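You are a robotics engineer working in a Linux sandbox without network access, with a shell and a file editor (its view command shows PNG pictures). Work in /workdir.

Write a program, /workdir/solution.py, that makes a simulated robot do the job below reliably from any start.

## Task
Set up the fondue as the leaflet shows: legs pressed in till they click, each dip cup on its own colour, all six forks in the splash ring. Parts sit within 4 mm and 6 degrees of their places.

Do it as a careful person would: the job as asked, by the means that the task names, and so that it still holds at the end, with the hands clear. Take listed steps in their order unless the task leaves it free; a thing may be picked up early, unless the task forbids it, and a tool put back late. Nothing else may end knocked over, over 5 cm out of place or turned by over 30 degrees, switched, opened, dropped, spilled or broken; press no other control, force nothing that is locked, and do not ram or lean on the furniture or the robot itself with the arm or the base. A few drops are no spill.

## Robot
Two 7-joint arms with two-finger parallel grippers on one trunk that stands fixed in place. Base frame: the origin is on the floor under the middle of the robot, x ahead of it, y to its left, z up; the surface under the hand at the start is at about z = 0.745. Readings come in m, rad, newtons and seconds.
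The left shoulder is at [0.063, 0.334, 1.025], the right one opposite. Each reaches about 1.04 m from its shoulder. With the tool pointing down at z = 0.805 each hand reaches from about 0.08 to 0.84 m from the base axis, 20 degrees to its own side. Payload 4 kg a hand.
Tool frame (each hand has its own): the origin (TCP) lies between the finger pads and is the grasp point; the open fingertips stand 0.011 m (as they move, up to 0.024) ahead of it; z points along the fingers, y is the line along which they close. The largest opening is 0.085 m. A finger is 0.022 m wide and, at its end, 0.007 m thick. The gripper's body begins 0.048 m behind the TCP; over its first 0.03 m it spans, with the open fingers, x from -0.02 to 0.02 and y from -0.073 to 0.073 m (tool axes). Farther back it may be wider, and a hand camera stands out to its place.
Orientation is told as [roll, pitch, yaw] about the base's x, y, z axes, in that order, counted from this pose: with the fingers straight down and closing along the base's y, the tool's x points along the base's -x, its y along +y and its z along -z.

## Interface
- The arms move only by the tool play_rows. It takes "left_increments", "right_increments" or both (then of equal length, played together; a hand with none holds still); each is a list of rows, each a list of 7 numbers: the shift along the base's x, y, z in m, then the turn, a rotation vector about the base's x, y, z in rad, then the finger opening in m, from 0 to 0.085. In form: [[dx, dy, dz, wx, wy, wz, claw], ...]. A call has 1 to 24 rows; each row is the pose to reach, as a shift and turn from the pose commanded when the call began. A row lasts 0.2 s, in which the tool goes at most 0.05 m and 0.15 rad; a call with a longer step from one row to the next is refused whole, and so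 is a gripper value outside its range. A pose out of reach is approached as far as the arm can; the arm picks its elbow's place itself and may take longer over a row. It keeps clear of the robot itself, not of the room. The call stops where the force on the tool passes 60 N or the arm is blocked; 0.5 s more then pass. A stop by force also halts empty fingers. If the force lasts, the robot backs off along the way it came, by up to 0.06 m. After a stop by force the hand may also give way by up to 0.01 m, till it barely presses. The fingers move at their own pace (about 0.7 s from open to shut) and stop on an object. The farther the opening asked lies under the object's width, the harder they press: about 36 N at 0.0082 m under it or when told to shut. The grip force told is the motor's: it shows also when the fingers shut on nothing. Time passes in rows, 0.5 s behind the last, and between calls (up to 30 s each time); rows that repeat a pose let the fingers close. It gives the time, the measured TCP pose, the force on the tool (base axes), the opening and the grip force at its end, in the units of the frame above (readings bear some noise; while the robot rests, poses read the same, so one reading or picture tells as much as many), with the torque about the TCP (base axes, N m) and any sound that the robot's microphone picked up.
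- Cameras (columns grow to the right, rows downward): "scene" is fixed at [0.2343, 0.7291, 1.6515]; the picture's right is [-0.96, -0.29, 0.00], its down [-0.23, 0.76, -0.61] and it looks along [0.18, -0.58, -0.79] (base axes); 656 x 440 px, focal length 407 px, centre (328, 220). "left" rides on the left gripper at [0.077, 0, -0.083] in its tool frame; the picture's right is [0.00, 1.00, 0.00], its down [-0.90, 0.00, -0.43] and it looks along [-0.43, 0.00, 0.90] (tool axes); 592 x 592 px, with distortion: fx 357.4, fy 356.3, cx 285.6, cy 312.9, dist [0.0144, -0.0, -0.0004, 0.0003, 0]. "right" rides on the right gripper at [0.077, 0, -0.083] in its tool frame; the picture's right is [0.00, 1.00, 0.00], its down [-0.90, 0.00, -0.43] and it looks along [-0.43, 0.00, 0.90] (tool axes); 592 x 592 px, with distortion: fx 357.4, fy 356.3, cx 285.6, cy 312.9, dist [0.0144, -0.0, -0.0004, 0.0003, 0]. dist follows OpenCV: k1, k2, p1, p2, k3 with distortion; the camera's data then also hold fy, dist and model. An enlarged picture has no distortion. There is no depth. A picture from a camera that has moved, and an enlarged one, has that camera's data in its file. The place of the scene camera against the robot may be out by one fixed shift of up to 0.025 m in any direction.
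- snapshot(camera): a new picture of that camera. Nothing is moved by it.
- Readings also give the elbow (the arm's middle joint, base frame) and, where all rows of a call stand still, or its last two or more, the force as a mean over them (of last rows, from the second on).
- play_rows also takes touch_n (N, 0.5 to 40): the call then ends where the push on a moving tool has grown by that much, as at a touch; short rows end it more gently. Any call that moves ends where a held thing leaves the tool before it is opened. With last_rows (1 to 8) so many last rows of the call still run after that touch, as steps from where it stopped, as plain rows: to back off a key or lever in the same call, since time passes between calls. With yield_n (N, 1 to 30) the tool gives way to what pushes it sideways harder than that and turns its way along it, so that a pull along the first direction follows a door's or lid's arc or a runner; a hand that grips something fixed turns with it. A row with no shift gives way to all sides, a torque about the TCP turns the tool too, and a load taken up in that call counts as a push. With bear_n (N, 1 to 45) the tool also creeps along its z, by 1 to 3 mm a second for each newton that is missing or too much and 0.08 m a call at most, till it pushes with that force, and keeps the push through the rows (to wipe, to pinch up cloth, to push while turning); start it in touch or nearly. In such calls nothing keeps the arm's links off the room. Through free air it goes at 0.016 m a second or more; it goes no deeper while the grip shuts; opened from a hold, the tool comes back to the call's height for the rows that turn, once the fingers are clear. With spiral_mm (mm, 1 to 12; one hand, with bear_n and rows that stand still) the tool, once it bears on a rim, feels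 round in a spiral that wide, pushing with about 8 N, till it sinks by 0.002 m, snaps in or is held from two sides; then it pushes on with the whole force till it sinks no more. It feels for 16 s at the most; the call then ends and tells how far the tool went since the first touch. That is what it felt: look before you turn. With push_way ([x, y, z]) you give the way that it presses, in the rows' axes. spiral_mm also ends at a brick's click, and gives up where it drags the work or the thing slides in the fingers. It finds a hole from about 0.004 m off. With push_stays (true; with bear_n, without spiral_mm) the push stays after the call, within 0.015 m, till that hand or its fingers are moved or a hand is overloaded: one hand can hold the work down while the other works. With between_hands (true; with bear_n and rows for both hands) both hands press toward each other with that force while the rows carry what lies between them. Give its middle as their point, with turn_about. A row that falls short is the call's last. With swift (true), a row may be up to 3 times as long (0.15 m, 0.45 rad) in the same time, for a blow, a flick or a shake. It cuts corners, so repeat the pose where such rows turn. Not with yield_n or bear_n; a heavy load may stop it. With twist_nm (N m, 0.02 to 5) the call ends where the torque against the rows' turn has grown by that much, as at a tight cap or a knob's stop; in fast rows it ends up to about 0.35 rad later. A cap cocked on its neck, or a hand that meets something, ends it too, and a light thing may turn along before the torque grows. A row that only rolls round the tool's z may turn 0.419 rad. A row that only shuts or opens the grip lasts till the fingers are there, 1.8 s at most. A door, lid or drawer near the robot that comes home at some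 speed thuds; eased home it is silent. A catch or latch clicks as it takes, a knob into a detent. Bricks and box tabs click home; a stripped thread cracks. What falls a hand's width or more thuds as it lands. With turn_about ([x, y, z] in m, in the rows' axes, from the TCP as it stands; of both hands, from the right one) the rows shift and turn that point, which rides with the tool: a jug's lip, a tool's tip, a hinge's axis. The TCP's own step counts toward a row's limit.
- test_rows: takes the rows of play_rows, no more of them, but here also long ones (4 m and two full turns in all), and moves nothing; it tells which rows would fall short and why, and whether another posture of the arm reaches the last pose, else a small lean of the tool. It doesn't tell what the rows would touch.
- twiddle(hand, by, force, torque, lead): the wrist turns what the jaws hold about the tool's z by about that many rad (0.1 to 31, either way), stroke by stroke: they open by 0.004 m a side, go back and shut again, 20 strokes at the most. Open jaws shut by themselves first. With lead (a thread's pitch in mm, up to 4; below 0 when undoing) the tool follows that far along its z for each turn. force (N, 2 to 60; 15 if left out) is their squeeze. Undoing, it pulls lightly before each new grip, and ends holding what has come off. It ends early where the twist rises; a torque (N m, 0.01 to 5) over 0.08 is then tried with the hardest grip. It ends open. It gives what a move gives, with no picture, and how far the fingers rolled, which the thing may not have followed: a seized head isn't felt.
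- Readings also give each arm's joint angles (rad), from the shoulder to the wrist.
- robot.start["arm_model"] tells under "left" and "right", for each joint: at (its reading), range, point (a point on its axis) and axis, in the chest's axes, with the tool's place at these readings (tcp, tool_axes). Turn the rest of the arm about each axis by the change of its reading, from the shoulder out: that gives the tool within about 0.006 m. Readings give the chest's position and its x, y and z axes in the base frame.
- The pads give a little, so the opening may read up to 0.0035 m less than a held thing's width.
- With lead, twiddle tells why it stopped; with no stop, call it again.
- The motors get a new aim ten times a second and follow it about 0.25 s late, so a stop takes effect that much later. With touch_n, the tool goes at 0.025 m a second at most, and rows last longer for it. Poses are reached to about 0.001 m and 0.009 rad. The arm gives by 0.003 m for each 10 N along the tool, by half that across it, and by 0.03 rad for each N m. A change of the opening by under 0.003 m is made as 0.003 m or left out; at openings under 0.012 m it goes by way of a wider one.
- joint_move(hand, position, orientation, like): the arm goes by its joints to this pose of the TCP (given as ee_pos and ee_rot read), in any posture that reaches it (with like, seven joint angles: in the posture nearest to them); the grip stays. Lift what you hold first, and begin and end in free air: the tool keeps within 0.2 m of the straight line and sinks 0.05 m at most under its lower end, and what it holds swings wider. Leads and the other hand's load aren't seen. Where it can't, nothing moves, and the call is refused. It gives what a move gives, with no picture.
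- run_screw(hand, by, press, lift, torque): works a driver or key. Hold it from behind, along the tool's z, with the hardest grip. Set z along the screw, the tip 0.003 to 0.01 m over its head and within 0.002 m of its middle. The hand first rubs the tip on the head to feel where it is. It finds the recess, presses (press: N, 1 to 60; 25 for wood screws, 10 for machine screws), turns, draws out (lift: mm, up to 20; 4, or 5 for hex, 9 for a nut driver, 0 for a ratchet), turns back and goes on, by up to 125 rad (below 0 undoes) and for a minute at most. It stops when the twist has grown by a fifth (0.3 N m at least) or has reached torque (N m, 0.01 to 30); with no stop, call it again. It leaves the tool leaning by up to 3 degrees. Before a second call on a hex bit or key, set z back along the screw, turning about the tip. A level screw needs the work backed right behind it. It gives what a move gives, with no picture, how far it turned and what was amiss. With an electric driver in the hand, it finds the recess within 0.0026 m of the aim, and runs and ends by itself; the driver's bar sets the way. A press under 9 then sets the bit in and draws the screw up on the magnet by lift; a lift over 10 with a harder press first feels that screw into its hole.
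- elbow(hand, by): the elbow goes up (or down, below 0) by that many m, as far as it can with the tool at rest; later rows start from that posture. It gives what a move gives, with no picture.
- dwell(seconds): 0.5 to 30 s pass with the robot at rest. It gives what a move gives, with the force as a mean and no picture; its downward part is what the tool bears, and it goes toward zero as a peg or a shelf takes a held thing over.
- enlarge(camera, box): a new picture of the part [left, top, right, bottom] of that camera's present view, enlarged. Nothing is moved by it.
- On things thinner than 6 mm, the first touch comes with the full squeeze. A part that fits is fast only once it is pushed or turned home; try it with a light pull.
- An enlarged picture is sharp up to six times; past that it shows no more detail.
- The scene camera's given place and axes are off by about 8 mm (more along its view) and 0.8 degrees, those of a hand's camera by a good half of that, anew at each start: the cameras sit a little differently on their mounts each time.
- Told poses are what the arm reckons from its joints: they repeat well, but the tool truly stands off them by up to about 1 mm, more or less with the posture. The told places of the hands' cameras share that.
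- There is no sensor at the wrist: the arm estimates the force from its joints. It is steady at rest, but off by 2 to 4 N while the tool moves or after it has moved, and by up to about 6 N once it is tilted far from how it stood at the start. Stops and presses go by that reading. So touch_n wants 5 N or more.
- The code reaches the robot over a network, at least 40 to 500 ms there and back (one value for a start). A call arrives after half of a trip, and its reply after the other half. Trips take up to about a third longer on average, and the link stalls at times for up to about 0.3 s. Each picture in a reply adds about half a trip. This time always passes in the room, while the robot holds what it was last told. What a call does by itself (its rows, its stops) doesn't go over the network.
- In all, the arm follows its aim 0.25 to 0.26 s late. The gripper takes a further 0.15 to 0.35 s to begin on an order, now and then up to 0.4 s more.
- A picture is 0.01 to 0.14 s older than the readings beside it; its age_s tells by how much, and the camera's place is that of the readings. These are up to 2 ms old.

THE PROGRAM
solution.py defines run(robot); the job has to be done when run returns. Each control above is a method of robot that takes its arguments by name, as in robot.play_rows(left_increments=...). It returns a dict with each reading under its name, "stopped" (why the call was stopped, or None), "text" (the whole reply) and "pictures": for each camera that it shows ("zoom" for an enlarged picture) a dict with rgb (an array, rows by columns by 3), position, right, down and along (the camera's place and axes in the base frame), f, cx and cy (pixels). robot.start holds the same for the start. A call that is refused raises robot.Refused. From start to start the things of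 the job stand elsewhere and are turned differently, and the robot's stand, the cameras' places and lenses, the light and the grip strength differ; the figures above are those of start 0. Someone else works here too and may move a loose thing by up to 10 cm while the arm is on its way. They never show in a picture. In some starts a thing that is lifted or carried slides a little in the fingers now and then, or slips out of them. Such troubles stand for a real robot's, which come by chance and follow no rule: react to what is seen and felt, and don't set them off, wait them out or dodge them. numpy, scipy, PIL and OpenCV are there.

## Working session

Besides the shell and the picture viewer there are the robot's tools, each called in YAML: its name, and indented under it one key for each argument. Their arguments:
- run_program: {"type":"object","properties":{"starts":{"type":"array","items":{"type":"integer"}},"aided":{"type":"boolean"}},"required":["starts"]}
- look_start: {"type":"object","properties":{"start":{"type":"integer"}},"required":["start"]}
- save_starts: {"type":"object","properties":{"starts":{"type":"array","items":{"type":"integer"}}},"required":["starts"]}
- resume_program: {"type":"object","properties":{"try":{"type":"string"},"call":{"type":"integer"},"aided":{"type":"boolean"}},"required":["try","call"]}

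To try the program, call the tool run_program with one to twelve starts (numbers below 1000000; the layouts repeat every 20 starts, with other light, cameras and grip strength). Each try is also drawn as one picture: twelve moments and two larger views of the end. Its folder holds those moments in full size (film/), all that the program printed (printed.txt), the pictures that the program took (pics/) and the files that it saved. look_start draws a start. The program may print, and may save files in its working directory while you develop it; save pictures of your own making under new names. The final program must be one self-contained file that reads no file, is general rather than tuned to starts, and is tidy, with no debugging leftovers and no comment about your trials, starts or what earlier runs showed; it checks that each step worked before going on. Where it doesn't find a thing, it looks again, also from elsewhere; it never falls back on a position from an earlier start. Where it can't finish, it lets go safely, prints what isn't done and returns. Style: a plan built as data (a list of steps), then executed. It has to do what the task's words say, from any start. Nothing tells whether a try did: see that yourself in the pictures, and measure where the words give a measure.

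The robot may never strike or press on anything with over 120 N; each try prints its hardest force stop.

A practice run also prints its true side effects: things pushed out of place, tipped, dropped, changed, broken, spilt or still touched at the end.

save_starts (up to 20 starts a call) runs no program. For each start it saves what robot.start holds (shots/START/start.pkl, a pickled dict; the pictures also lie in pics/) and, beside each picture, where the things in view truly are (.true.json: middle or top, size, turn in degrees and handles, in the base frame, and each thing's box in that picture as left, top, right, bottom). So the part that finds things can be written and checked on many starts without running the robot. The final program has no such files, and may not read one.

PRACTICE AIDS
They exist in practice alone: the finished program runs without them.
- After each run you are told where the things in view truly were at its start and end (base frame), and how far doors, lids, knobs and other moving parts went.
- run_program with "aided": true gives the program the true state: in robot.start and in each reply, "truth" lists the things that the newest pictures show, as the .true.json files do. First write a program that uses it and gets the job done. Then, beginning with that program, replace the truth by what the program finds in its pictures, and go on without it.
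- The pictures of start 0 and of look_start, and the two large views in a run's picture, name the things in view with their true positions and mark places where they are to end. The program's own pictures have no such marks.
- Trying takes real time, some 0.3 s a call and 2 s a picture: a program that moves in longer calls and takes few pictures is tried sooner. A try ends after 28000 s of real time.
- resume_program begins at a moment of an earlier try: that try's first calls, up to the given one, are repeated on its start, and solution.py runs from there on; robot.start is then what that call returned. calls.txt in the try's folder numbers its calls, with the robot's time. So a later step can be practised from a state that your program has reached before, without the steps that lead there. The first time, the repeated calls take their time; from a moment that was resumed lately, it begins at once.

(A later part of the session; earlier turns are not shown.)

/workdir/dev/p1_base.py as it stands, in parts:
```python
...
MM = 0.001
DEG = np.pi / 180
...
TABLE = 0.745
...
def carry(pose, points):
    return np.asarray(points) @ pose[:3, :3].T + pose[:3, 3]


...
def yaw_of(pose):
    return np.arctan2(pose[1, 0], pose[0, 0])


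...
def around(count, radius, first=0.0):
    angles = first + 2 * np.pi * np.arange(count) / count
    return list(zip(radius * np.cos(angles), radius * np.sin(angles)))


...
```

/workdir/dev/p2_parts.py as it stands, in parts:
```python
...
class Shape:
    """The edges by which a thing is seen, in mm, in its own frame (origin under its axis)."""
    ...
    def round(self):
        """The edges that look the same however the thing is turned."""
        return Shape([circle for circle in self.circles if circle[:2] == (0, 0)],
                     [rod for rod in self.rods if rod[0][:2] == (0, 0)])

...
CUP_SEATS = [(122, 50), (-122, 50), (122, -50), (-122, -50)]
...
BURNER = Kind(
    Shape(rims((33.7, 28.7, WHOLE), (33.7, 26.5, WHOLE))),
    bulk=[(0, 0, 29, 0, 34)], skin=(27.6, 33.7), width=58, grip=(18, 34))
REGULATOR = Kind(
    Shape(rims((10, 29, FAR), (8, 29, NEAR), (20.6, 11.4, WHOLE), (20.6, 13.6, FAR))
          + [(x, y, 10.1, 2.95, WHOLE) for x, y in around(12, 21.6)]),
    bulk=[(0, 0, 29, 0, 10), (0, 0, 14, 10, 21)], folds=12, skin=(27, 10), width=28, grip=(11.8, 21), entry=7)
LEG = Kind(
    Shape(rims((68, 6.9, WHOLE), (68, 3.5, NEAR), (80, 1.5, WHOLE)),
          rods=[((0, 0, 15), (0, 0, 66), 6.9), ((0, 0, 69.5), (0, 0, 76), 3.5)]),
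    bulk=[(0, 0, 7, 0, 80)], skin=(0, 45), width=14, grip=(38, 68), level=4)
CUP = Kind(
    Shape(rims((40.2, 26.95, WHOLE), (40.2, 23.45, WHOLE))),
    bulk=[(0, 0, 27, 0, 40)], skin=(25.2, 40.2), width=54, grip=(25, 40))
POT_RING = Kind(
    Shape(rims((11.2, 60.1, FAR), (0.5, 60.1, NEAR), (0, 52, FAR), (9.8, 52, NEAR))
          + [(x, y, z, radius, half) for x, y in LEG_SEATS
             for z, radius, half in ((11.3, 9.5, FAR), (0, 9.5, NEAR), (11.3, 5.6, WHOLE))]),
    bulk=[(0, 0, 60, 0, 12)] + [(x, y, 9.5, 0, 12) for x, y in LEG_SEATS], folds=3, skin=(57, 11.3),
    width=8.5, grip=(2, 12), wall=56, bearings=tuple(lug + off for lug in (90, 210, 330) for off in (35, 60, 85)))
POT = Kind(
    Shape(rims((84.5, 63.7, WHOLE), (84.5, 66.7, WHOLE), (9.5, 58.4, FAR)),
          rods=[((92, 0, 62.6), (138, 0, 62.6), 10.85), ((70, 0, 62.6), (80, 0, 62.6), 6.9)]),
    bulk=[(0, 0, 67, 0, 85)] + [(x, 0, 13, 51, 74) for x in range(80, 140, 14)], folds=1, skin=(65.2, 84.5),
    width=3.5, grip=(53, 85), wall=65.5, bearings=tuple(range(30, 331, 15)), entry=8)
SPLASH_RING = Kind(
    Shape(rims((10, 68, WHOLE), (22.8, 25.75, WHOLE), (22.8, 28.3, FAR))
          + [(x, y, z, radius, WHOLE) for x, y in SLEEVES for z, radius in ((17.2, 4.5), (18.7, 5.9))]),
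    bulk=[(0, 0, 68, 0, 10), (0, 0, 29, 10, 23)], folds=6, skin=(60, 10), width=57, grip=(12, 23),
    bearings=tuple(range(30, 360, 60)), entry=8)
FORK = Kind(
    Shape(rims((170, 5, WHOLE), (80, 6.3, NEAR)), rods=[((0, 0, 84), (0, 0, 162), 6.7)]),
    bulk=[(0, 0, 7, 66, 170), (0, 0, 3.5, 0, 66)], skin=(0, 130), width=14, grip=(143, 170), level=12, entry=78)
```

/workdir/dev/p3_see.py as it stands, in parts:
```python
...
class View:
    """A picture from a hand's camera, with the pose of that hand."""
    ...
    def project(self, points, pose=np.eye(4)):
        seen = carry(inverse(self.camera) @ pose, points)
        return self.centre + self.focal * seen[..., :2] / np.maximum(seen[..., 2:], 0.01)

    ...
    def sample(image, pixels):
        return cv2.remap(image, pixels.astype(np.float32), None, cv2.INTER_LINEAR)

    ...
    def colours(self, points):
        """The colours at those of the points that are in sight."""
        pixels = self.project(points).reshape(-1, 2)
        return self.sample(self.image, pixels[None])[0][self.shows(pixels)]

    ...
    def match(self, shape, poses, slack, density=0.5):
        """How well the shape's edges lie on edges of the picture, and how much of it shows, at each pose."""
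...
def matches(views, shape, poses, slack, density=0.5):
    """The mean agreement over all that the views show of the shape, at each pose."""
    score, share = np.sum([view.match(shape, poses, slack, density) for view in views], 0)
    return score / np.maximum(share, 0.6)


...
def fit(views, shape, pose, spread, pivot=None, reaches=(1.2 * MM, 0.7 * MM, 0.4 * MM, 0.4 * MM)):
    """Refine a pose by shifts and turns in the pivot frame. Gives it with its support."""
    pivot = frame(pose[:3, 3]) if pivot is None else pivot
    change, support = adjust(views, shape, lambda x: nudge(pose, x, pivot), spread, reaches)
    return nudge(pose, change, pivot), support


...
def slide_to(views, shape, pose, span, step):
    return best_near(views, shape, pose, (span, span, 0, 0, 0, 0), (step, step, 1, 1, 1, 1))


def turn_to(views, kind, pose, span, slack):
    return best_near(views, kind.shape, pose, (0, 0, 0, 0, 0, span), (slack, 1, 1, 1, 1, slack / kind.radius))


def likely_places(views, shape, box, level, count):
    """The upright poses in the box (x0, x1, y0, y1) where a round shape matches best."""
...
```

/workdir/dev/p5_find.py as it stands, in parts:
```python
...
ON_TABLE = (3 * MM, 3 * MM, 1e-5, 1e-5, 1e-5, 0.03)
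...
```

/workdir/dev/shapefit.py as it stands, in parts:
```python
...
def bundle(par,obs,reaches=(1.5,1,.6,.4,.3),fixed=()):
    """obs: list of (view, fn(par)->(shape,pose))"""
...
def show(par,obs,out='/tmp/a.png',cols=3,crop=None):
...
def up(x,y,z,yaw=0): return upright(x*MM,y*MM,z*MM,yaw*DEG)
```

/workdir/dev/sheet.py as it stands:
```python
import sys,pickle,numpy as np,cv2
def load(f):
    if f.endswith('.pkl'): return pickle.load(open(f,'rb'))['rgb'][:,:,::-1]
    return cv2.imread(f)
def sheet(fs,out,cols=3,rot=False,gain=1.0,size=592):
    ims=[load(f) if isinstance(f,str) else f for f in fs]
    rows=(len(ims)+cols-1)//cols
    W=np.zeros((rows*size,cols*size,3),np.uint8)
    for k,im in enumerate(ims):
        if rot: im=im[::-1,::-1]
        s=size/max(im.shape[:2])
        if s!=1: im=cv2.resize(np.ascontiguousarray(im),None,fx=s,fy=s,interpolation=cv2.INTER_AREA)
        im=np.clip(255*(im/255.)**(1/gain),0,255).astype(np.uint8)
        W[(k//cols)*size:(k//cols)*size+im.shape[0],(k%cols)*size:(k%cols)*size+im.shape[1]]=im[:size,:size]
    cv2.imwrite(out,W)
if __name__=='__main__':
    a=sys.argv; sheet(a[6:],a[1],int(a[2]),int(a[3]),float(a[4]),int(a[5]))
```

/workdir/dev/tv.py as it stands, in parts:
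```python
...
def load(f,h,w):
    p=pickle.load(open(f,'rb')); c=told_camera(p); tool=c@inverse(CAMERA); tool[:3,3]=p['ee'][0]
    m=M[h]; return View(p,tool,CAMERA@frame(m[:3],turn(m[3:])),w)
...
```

View /tmp/a.png

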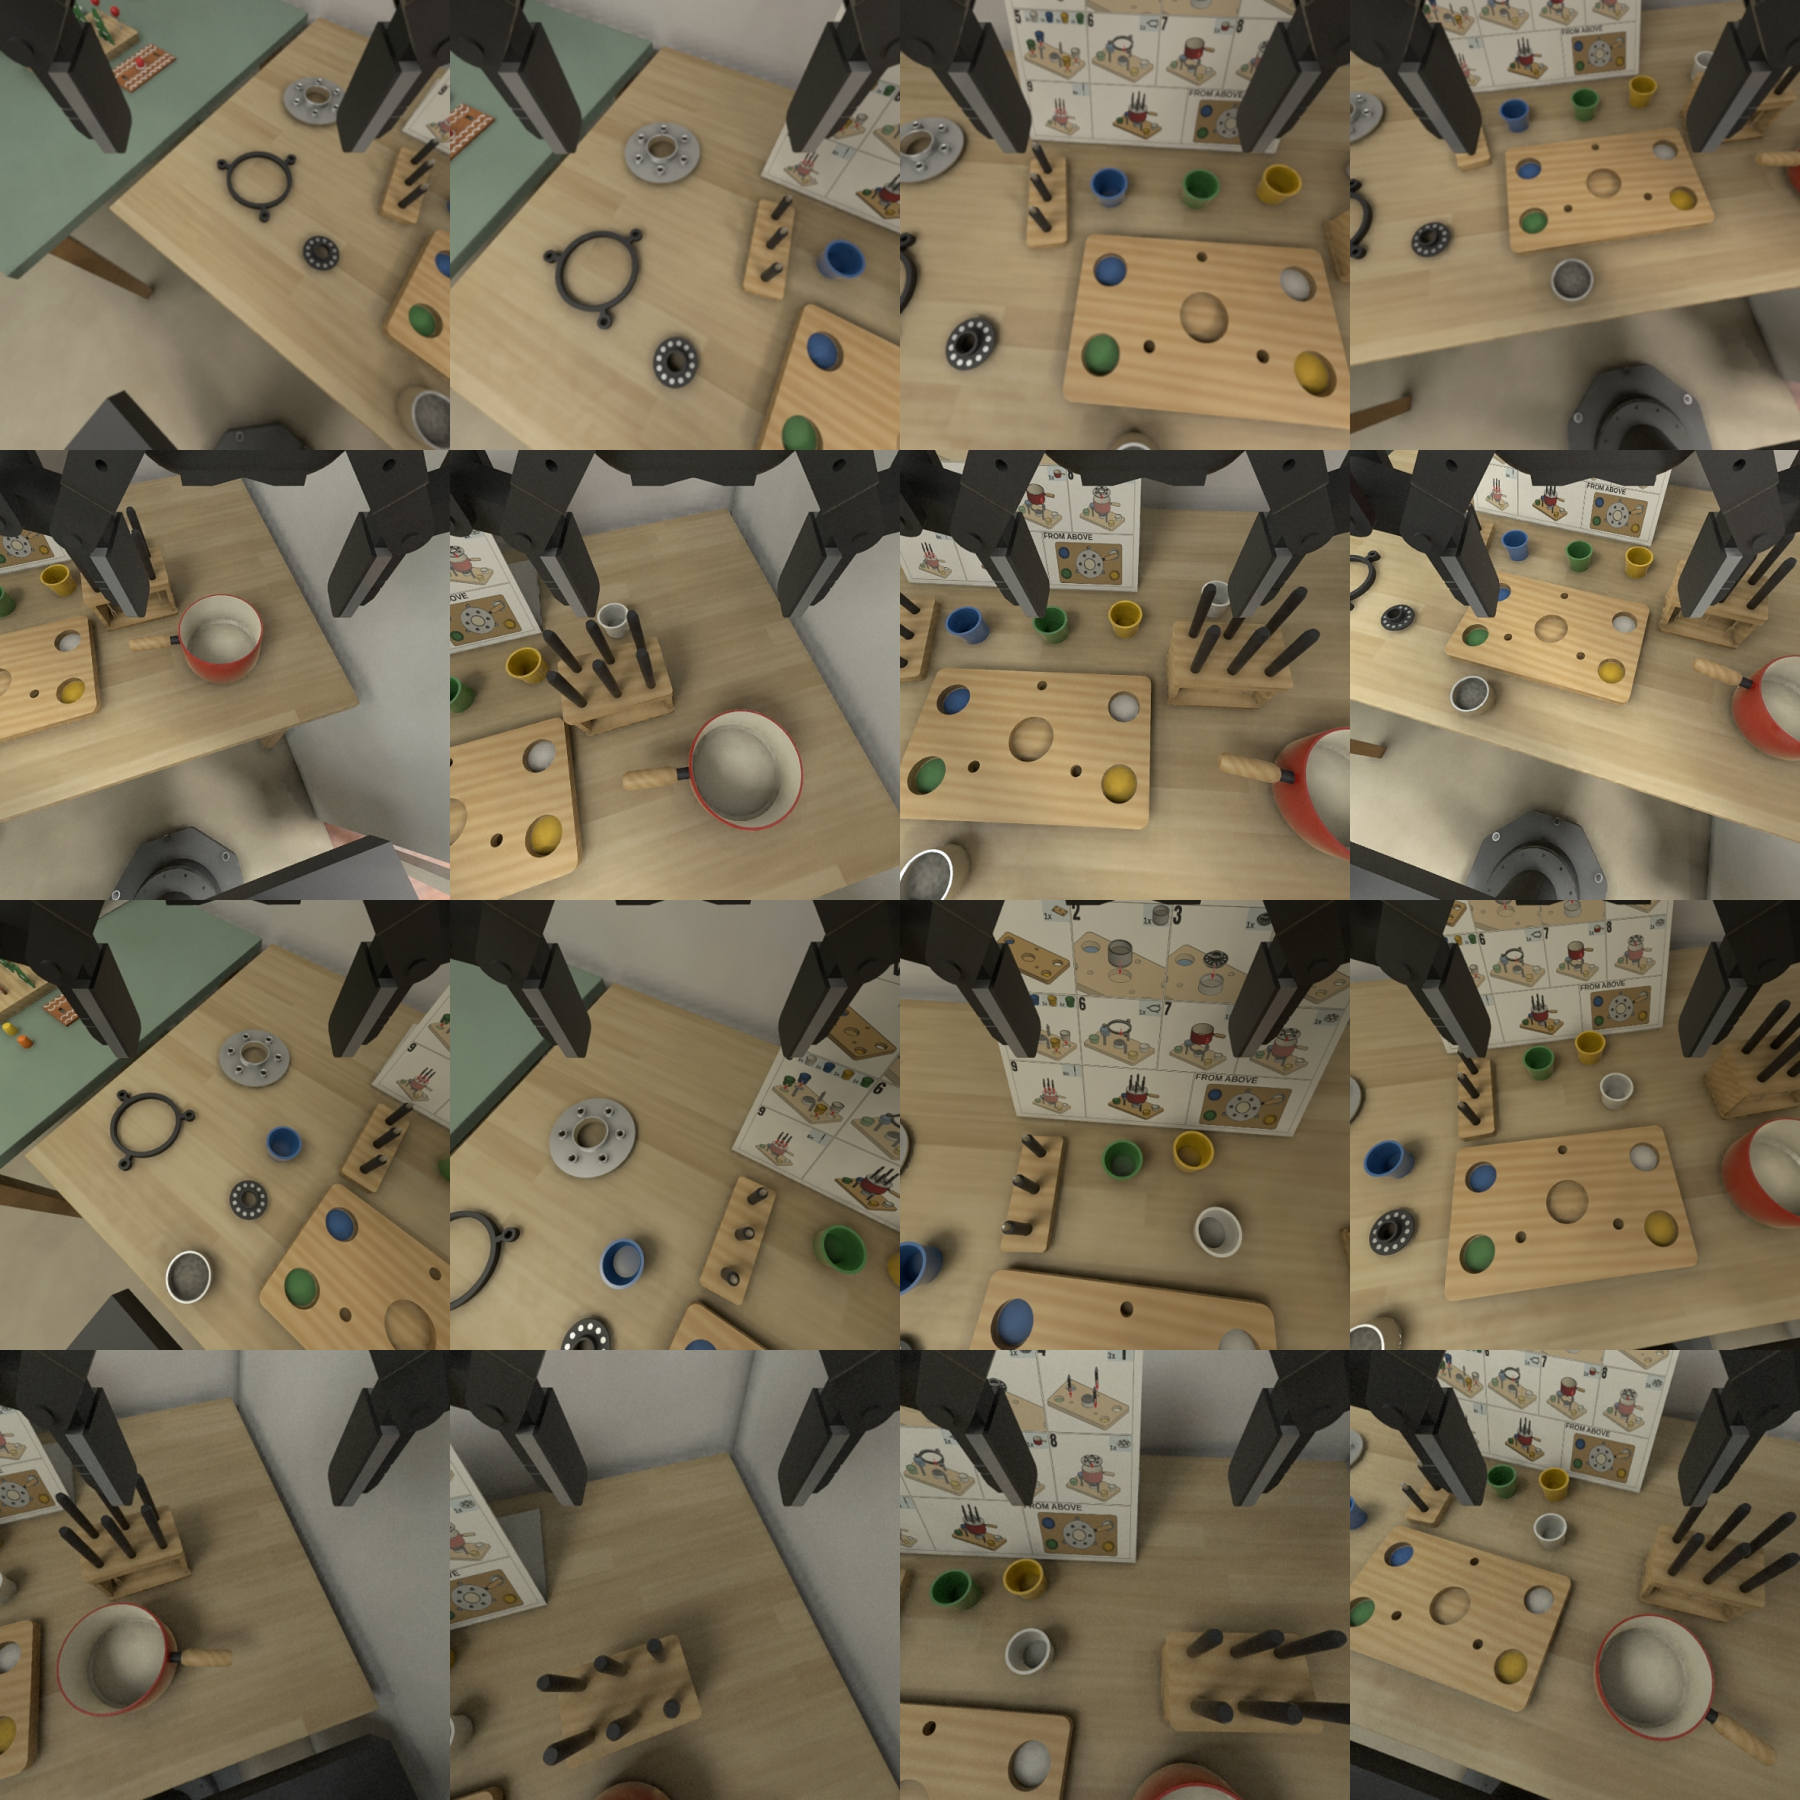

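```bash
cd /workdir; cat > dev/det.py <<'E'
import pickle,time,json,sys,glob
for f in('p1_base','p2_parts','p3_see','p4_arm','p5_find'): exec(open(f'dev/{f}.py').read())
np.set_printoptions(suppress=True,precision=2,linewidth=200)
def truth(s):
    T={}
    for f in glob.glob(f'shots/{s%20}/pics/*.true.json'):
        for t in json.load(open(f))['things']: T[t['name'],tuple(t['centre'])]=t
    return list(T.values())
def views_of(f):
    d=pickle.load(open(f,'rb'))
    return [View(p,t,d[a]['mount'],.085) for a in d for p,t in d[a]['views']],d['left']['board']
KN={'burner':BURNER,'reg':REGULATOR,'leg':LEG,'cup':CUP,'ring':POT_RING,'pot':POT,'splash':SPLASH_RING,'fork':FORK}
def near(T,p):
    t=min(T,key=lambda t:np.hypot(*(np.array(t['centre'][:2])-p[:2,3]))); return t['name'][:12],round(1e3*np.hypot(*(np.array(t['centre'][:2])-p[:2,3]))),t['yaw']
E
cat >> dev/p5_find.py <<'E'

def tint(views, points):
    """The colour at the points against the wood around them: redness, blueness, lightness (logarithms)."""
    middle = points.mean(0)
    wood = np.array([(middle[0] + x, middle[1] + y, TABLE) for radius in (0.05, 0.08, 0.11) for x, y in around(24, radius)])
    ratios = []
    for view in views:
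        own, beside = view.colours(points), view.colours(wood)
        if len(own) > 0.6 * len(points) and len(beside) > 24:
            ratios.append(np.log((np.median(own, 0) + 4) / (np.median(beside, 0) + 4)))
    if not ratios:
        return None
    red, green, blue = np.median(ratios, 0)
    return np.array([red - green, blue - green, green])


def skin_of(kind, pose):
    radius, height = kind.skin
    return carry(pose, MM * np.array([(x, y, height) for x, y in around(24, radius)]))


def candidates(views, kind, box, count):
    found = []
    for pose in likely_places(views, kind.shape.round, box, TABLE + kind.level * MM, count):
        seeing = [view for view in views if view.match(kind.shape, pose[None], MM)[1][0] > 0.3]
        if not seeing:
            continue
        pose, _ = slide_to(seeing, kind.shape.round, pose, 3 * MM, MM)
        if kind.folds:
            pose, _ = turn_to(seeing, kind, pose, np.pi / kind.folds, MM)
        pose, support = fit(seeing, kind.shape, pose, ON_TABLE)
        found.append((matches(seeing, kind.shape, pose[None], 0.5 * MM, 1.0)[0], support, len(seeing), pose))
    return sorted(found, key=lambda item: -item[0])
E
cat > /tmp/t.py <<'E'
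import sys; sys.path.insert(0,'dev')
from det import *
for s in map(int,sys.argv[1:]):
    V,b=views_of(f'runs/008_start{s}/survey.pkl'); T=truth(s); x,y=b[:2,3]
    box=(x-.22,x+.36,y-.58,y+.6)
    for n,k in KN.items():
        t=time.time(); want={'leg':3,'cup':4,'fork':6}.get(n,1); c=candidates(V,k,box,want+8)
        print(s,n,round(time.time()-t,1),' | '.join(f'{sc:.2f} {su:.2f} v{nv} {near(T,p)[0][:6]}{near(T,p)[1]} {tint(V,skin_of(k,p))}'+(f' {yaw_of(p)/DEG:.0f}/{near(T,p)[2]:.0f}' if k.folds else '') for sc,su,nv,p in c[:want+1+(want==1)]))
    print([tint(V,carry(b,MM*np.array([(cx+u,cy+v,8) for u,v in around(12,6)]))) for cx,cy in CUP_SEATS])
E
python3 /tmp/t.py 12 1
```

```text
12 burner 2.7 0.88 0.71 v8 burner1 [-0.15  0.29  0.38] | 0.62 0.38 v8 blue d4 [-0.26  0.47 -0.23] | 0.58 0.39 v8 yellow6 [ 0.06 -0.39  0.08]
12 reg 2.9 0.75 0.79 v7 flame 0 [-0.09  0.2  -0.93] -13/167 | 0.10 0.27 v8 green 117 [-0.1   0.22  0.29] -1/-56 | 0.10 0.26 v10 fondue1 [ 0.    0.01 -0.41] 6/-90
12 leg 2.1 0.58 0.63 v5 blue d108 [-0.08  0.2  -1.27] | 0.57 0.66 v4 blue d108 [-0.07  0.15 -1.27] | 0.55 0.69 v4 blue d96 [-0.04  0.2  -1.28] | 0.30 0.32 v2 fondue48 [ 0.03  0.02 -0.64]
12 cup 2.4 0.81 0.75 v8 blue d1 [-0.36  0.57 -0.22] | 0.80 0.89 v8 yellow1 [ 0.06 -0.44  0.22] | 0.75 0.81 v3 white 1 [-0.13  0.25  0.49] | 0.71 0.78 v10 green 1 [-0.45 -0.14 -0.03] | 0.62 0.35 v8 burner3 [-0.13  0.21 -0.13]
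12 ring 3.4 0.71 0.61 v5 pot ri12 [-0.07  0.22 -1.01] 14/13 | 0.22 0.23 v4 splash18 [-0.02  0.17 -0.13] -53/146 | 0.21 0.23 v4 splash17 [-0.    0.16 -0.07] -18/146
12 pot 3.6 0.58 0.70 v5 fondue41 [ 0.5   0.08 -0.5 ] 81/80 | 0.22 0.23 v8 green 75 [-0.08  0.25  0.33] 100/-56 | 0.19 0.26 v6 yellow182 [ 0.04 -0.03 -0.06] 81/37
12 splash 3.4 0.39 0.56 v3 splash2 [-0.07  0.16  0.02] 26/146 | 0.14 0.14 v9 burner2 [-0.03  0.01 -0.04] 10/91 | 0.13 0.19 v3 pot ri4 [-0.01  0.02 -0.13] 21/13
12 fork 1.6 0.84 0.89 v2 fondue1 [ 0.03  0.22 -1.24] | 0.81 0.85 v4 fondue1 [-0.04  0.16 -1.2 ] | 0.80 0.96 v2 fondue1 [-0.04  0.15 -1.23] | 0.79 0.91 v4 fondue1 [-0.02  0.18 -1.19] | 0.74 0.88 v3 fondue1 [-0.07  0.16 -1.09] | 0.67 0.80 v2 fondue1 [-0.05  0.19 -1.25] | 0.52 0.44 v2 fondue19 [-0.11  0.26 -1.12]
[array([-0.19,  0.3 ,  0.19], dtype=float32), array([-0.57,  0.76, -0.54], dtype=float32), array([ 0.05, -0.74, -0.03], dtype=float32), array([-0.6 , -0.16, -0.27], dtype=float32)]
1 burner 2.6 0.93 0.92 v4 burner0 [-0.12  0.26  0.41] | 0.66 0.40 v7 yellow4 [ 0.06 -0.4   0.09] | 0.63 0.34 v10 white 3 [-0.09  0.19  0.22]
1 reg 2.4 0.77 0.83 v6 flame 0 [-0.11  0.25 -0.94] -8/-8 | 0.13 0.34 v2 splash1 [-0.03  0.07 -0.32] 12/-2 | 0.12 0.24 v4 burner7 [-0.05  0.13 -0.25] -11/-174
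1 leg 2.2 0.65 0.79 v6 green 123 [-0.01  0.11 -1.39] | 0.65 0.78 v8 blue d131 [-0.03  0.13 -1.42] | 0.63 0.73 v4 green 117 [-0.04  0.17 -1.46] | 0.36 0.41 v1 pot ri200 [-0.    0.01 -0.  ]
1 cup 2.0 0.92 0.87 v8 white 1 [-0.13  0.27  0.47] | 0.89 0.96 v6 blue d1 [-0.4   0.63 -0.33] | 0.85 0.88 v7 yellow1 [ 0.07 -0.46  0.26] | 0.73 0.83 v9 green 0 [-0.46 -0.11 -0.03] | 0.69 0.48 v4 burner6 [-0.1   0.14 -0.33]
1 ring 2.9 0.79 0.81 v3 pot ri12 [-0.1   0.23 -0.94] -10/110 | 0.22 0.20 v5 splash17 [-0.08  0.18 -0.06] -28/-2 | 0.14 0.15 v3 pot ri123 [ 0.02 -0.01 -0.04] -2/110
1 pot 2.9 0.60 0.63 v5 fondue39 [ 0.5   0.01 -0.51] -108/-108 | 0.24 0.18 v3 pot ri9 [-0.    0.01  0.01] 176/110 | 0.21 0.15 v3 pot ri40 [-0.   -0.01 -0.01] 65/110
1 splash 2.9 0.72 0.74 v2 splash1 [-0.1   0.2   0.01] -2/-2 | 0.13 0.17 v4 burner6 [-0.   -0.   -0.01] -5/-174 | 0.11 0.22 v3 pot ri21 [-0.03  0.1  -0.64] 20/110
1 fork 1.7 0.83 0.82 v6 fondue1 [-0.02  0.14 -1.45] | 0.78 0.81 v6 fondue1 [-0.05  0.18 -1.36] | 0.78 0.83 v5 fondue1 [-0.04  0.17 -1.28] | 0.73 0.87 v4 fondue1 [-0.06  0.15 -1.17] | 0.68 0.73 v4 fondue1 [-0.05  0.23 -1.24] | 0.66 0.78 v4 fondue1 [-0.1   0.14 -1.25] | 0.43 0.46 v1 pot ri163 [-0.02  0.03  0.  ]
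[array([-0.18,  0.28,  0.24], dtype=float32), array([-0.59,  0.78, -0.5 ], dtype=float32), array([ 0.04, -0.7 , -0.02], dtype=float32), array([-0.63, -0.15, -0.26], dtype=float32)]
```

```bash
cd /workdir; cat > /tmp/t.py <<'E'
import sys; sys.path.insert(0,'dev')
from det import *
import sheet
ims=[]
for s in (12,1,3,9):
    V,b=views_of(f'runs/008_start{s}/survey.pkl'); x,y=b[:2,3]
    # rectify onto a plane leaning back by 30 deg through x+.3
    X,Y=np.meshgrid(x+np.linspace(.55,.1,225),y+np.linspace(.45,-.45,450),indexing='ij')
    for v in (V[2],V[8]):
        P=np.dstack([X,Y,0*X+TABLE]); ims.append(np.clip(v.sample(v.image,v.project(P)),0,255).astype(np.uint8)[:,:,::-1].copy())
        for k in range(2,6): cv2.line(ims[-1],(0,int((.55-k/10)*500)),(450,int((.55-k/10)*500)),(0,255,0) if k==3 else (255,0,0),1)
        for k in range(-4,5): cv2.line(ims[-1],(int(225+k*50),0),(int(225+k*50),225),(0,255,0) if k==0 else (255,0,0),1)
cv2.imwrite('/tmp/a.png',np.vstack([np.hstack(ims[i:i+2]) for i in range(0,8,2)]))
E
python3 /tmp/t.py
```

```text
(no output)
```

View /tmp/a.png

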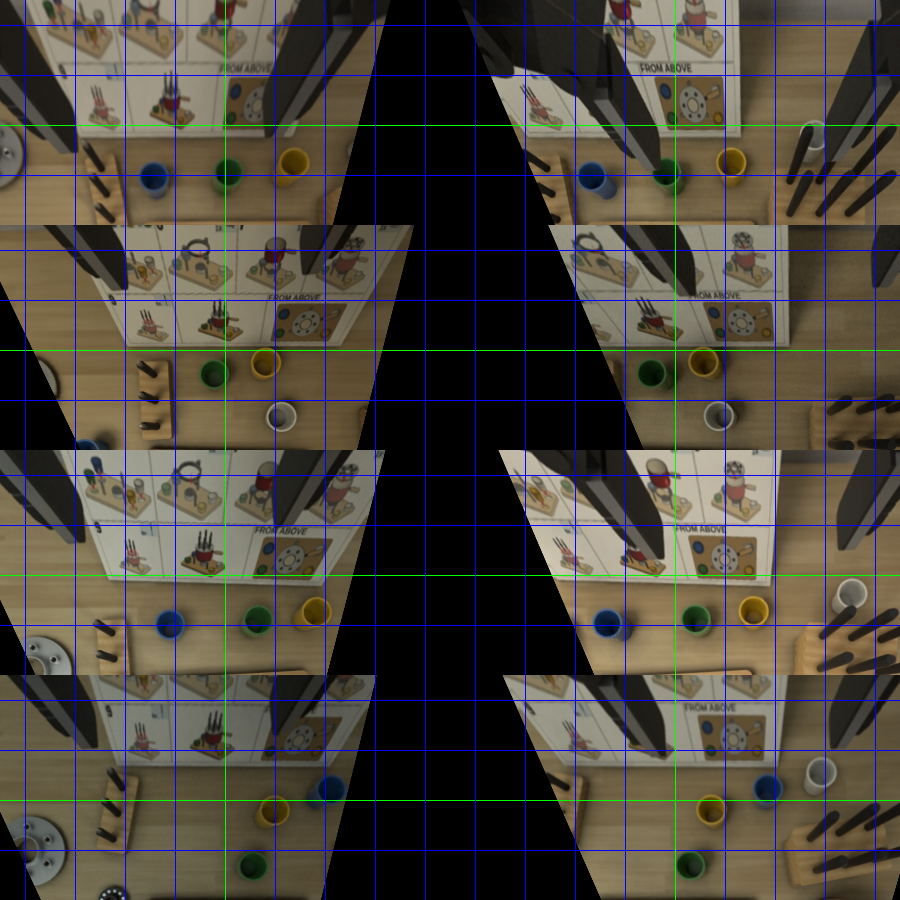

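```bash
cd /workdir; cat > /tmp/t.py <<'E'
import sys; sys.path.insert(0,'dev')
from shapefit import *
import det
obs=[];par=dict(w=212,lean=30,h1=100,h2=200,h3=280,z=1)
def leaf(p):
    a=p['lean']*DEG; P=lambda y,h:(h*np.sin(a),y,p['z']+h*np.cos(a)); w=p['w']
    return Shape(lines=[(P(-w+5,0),P(w-5,0)),(P(-w,5),P(-w,280)),(P(w,5),P(w,280))]+[(P(-w+15,p[h]),P(w-15,p[h])) for h in('h1','h2')])
G={12:(278,82),1:(308,-15),3:(285,18),9:(368,8)}
VV={}
for s,(dx,dy) in G.items():
    d=pickle.load(open(f'runs/008_start{s}/survey.pkl','rb')); b=d['left']['board']
    V=VV[s]=[View(p,t,d[a]['mount'],.085) for a in d for p,t in d[a]['views']]
    par.update({f'x{s}':b[0,3]*1e3+dx,f'y{s}':b[1,3]*1e3+dy,f'a{s}':0})
    obs+=[(V[i],lambda p,s=s:(leaf(p),up(p[f'x{s}'],p[f'y{s}'],745,p[f'a{s}']))) for i in(1,2,3,7,8,9)]
best=[]
for lean in range(10,50,3):
  for h in range(70,130,5):
    p={**par,'lean':lean,'h1':h,'h2':2*h}
    best.append((round(float(np.mean([matches([v],fn(p)[0],fn(p)[1][None],.003)[0] for v,fn in obs[:12]])),3),lean,h))
best.sort(reverse=True); print(best[:5]); par.update(lean=best[0][1],h1=best[0][2],h2=2*best[0][2])
p=bundle(par,obs,(8,6,4,3,2,1),fixed=('h3',)); show(p,[obs[i] for i in(1,2,4,7,8,10)],cols=3)
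E
python3 /tmp/t.py; python3 - <<'E'
import cv2; im=cv2.imread('/tmp/a.png'); cv2.imwrite('/tmp/a.png',cv2.resize(im,None,fx=.7,fy=.7,interpolation=cv2.INTER_AREA))
E
```

```text
[(0.434, 28, 100), (0.43, 31, 95), (0.43, 25, 100), (0.425, 28, 95), (0.425, 25, 95)]
n 905 med 0.21 w=210.49±0.06 lean=29.88±0.12 h1=96.39±0.12 h2=198.81±0.20 z=4.70±0.19 x12=830.49±0.19 y12=137.82±0.16 a12=0.03±0.06 x1=682.34±0.13 y1=129.83±0.10 a1=0.07±0.04 x3=724.85±0.14 y3=97.78±0.11 a3=-1.69±0.04 x9=749.80±0.15 y9=77.03±0.13 a9=-0.33±0.04
```

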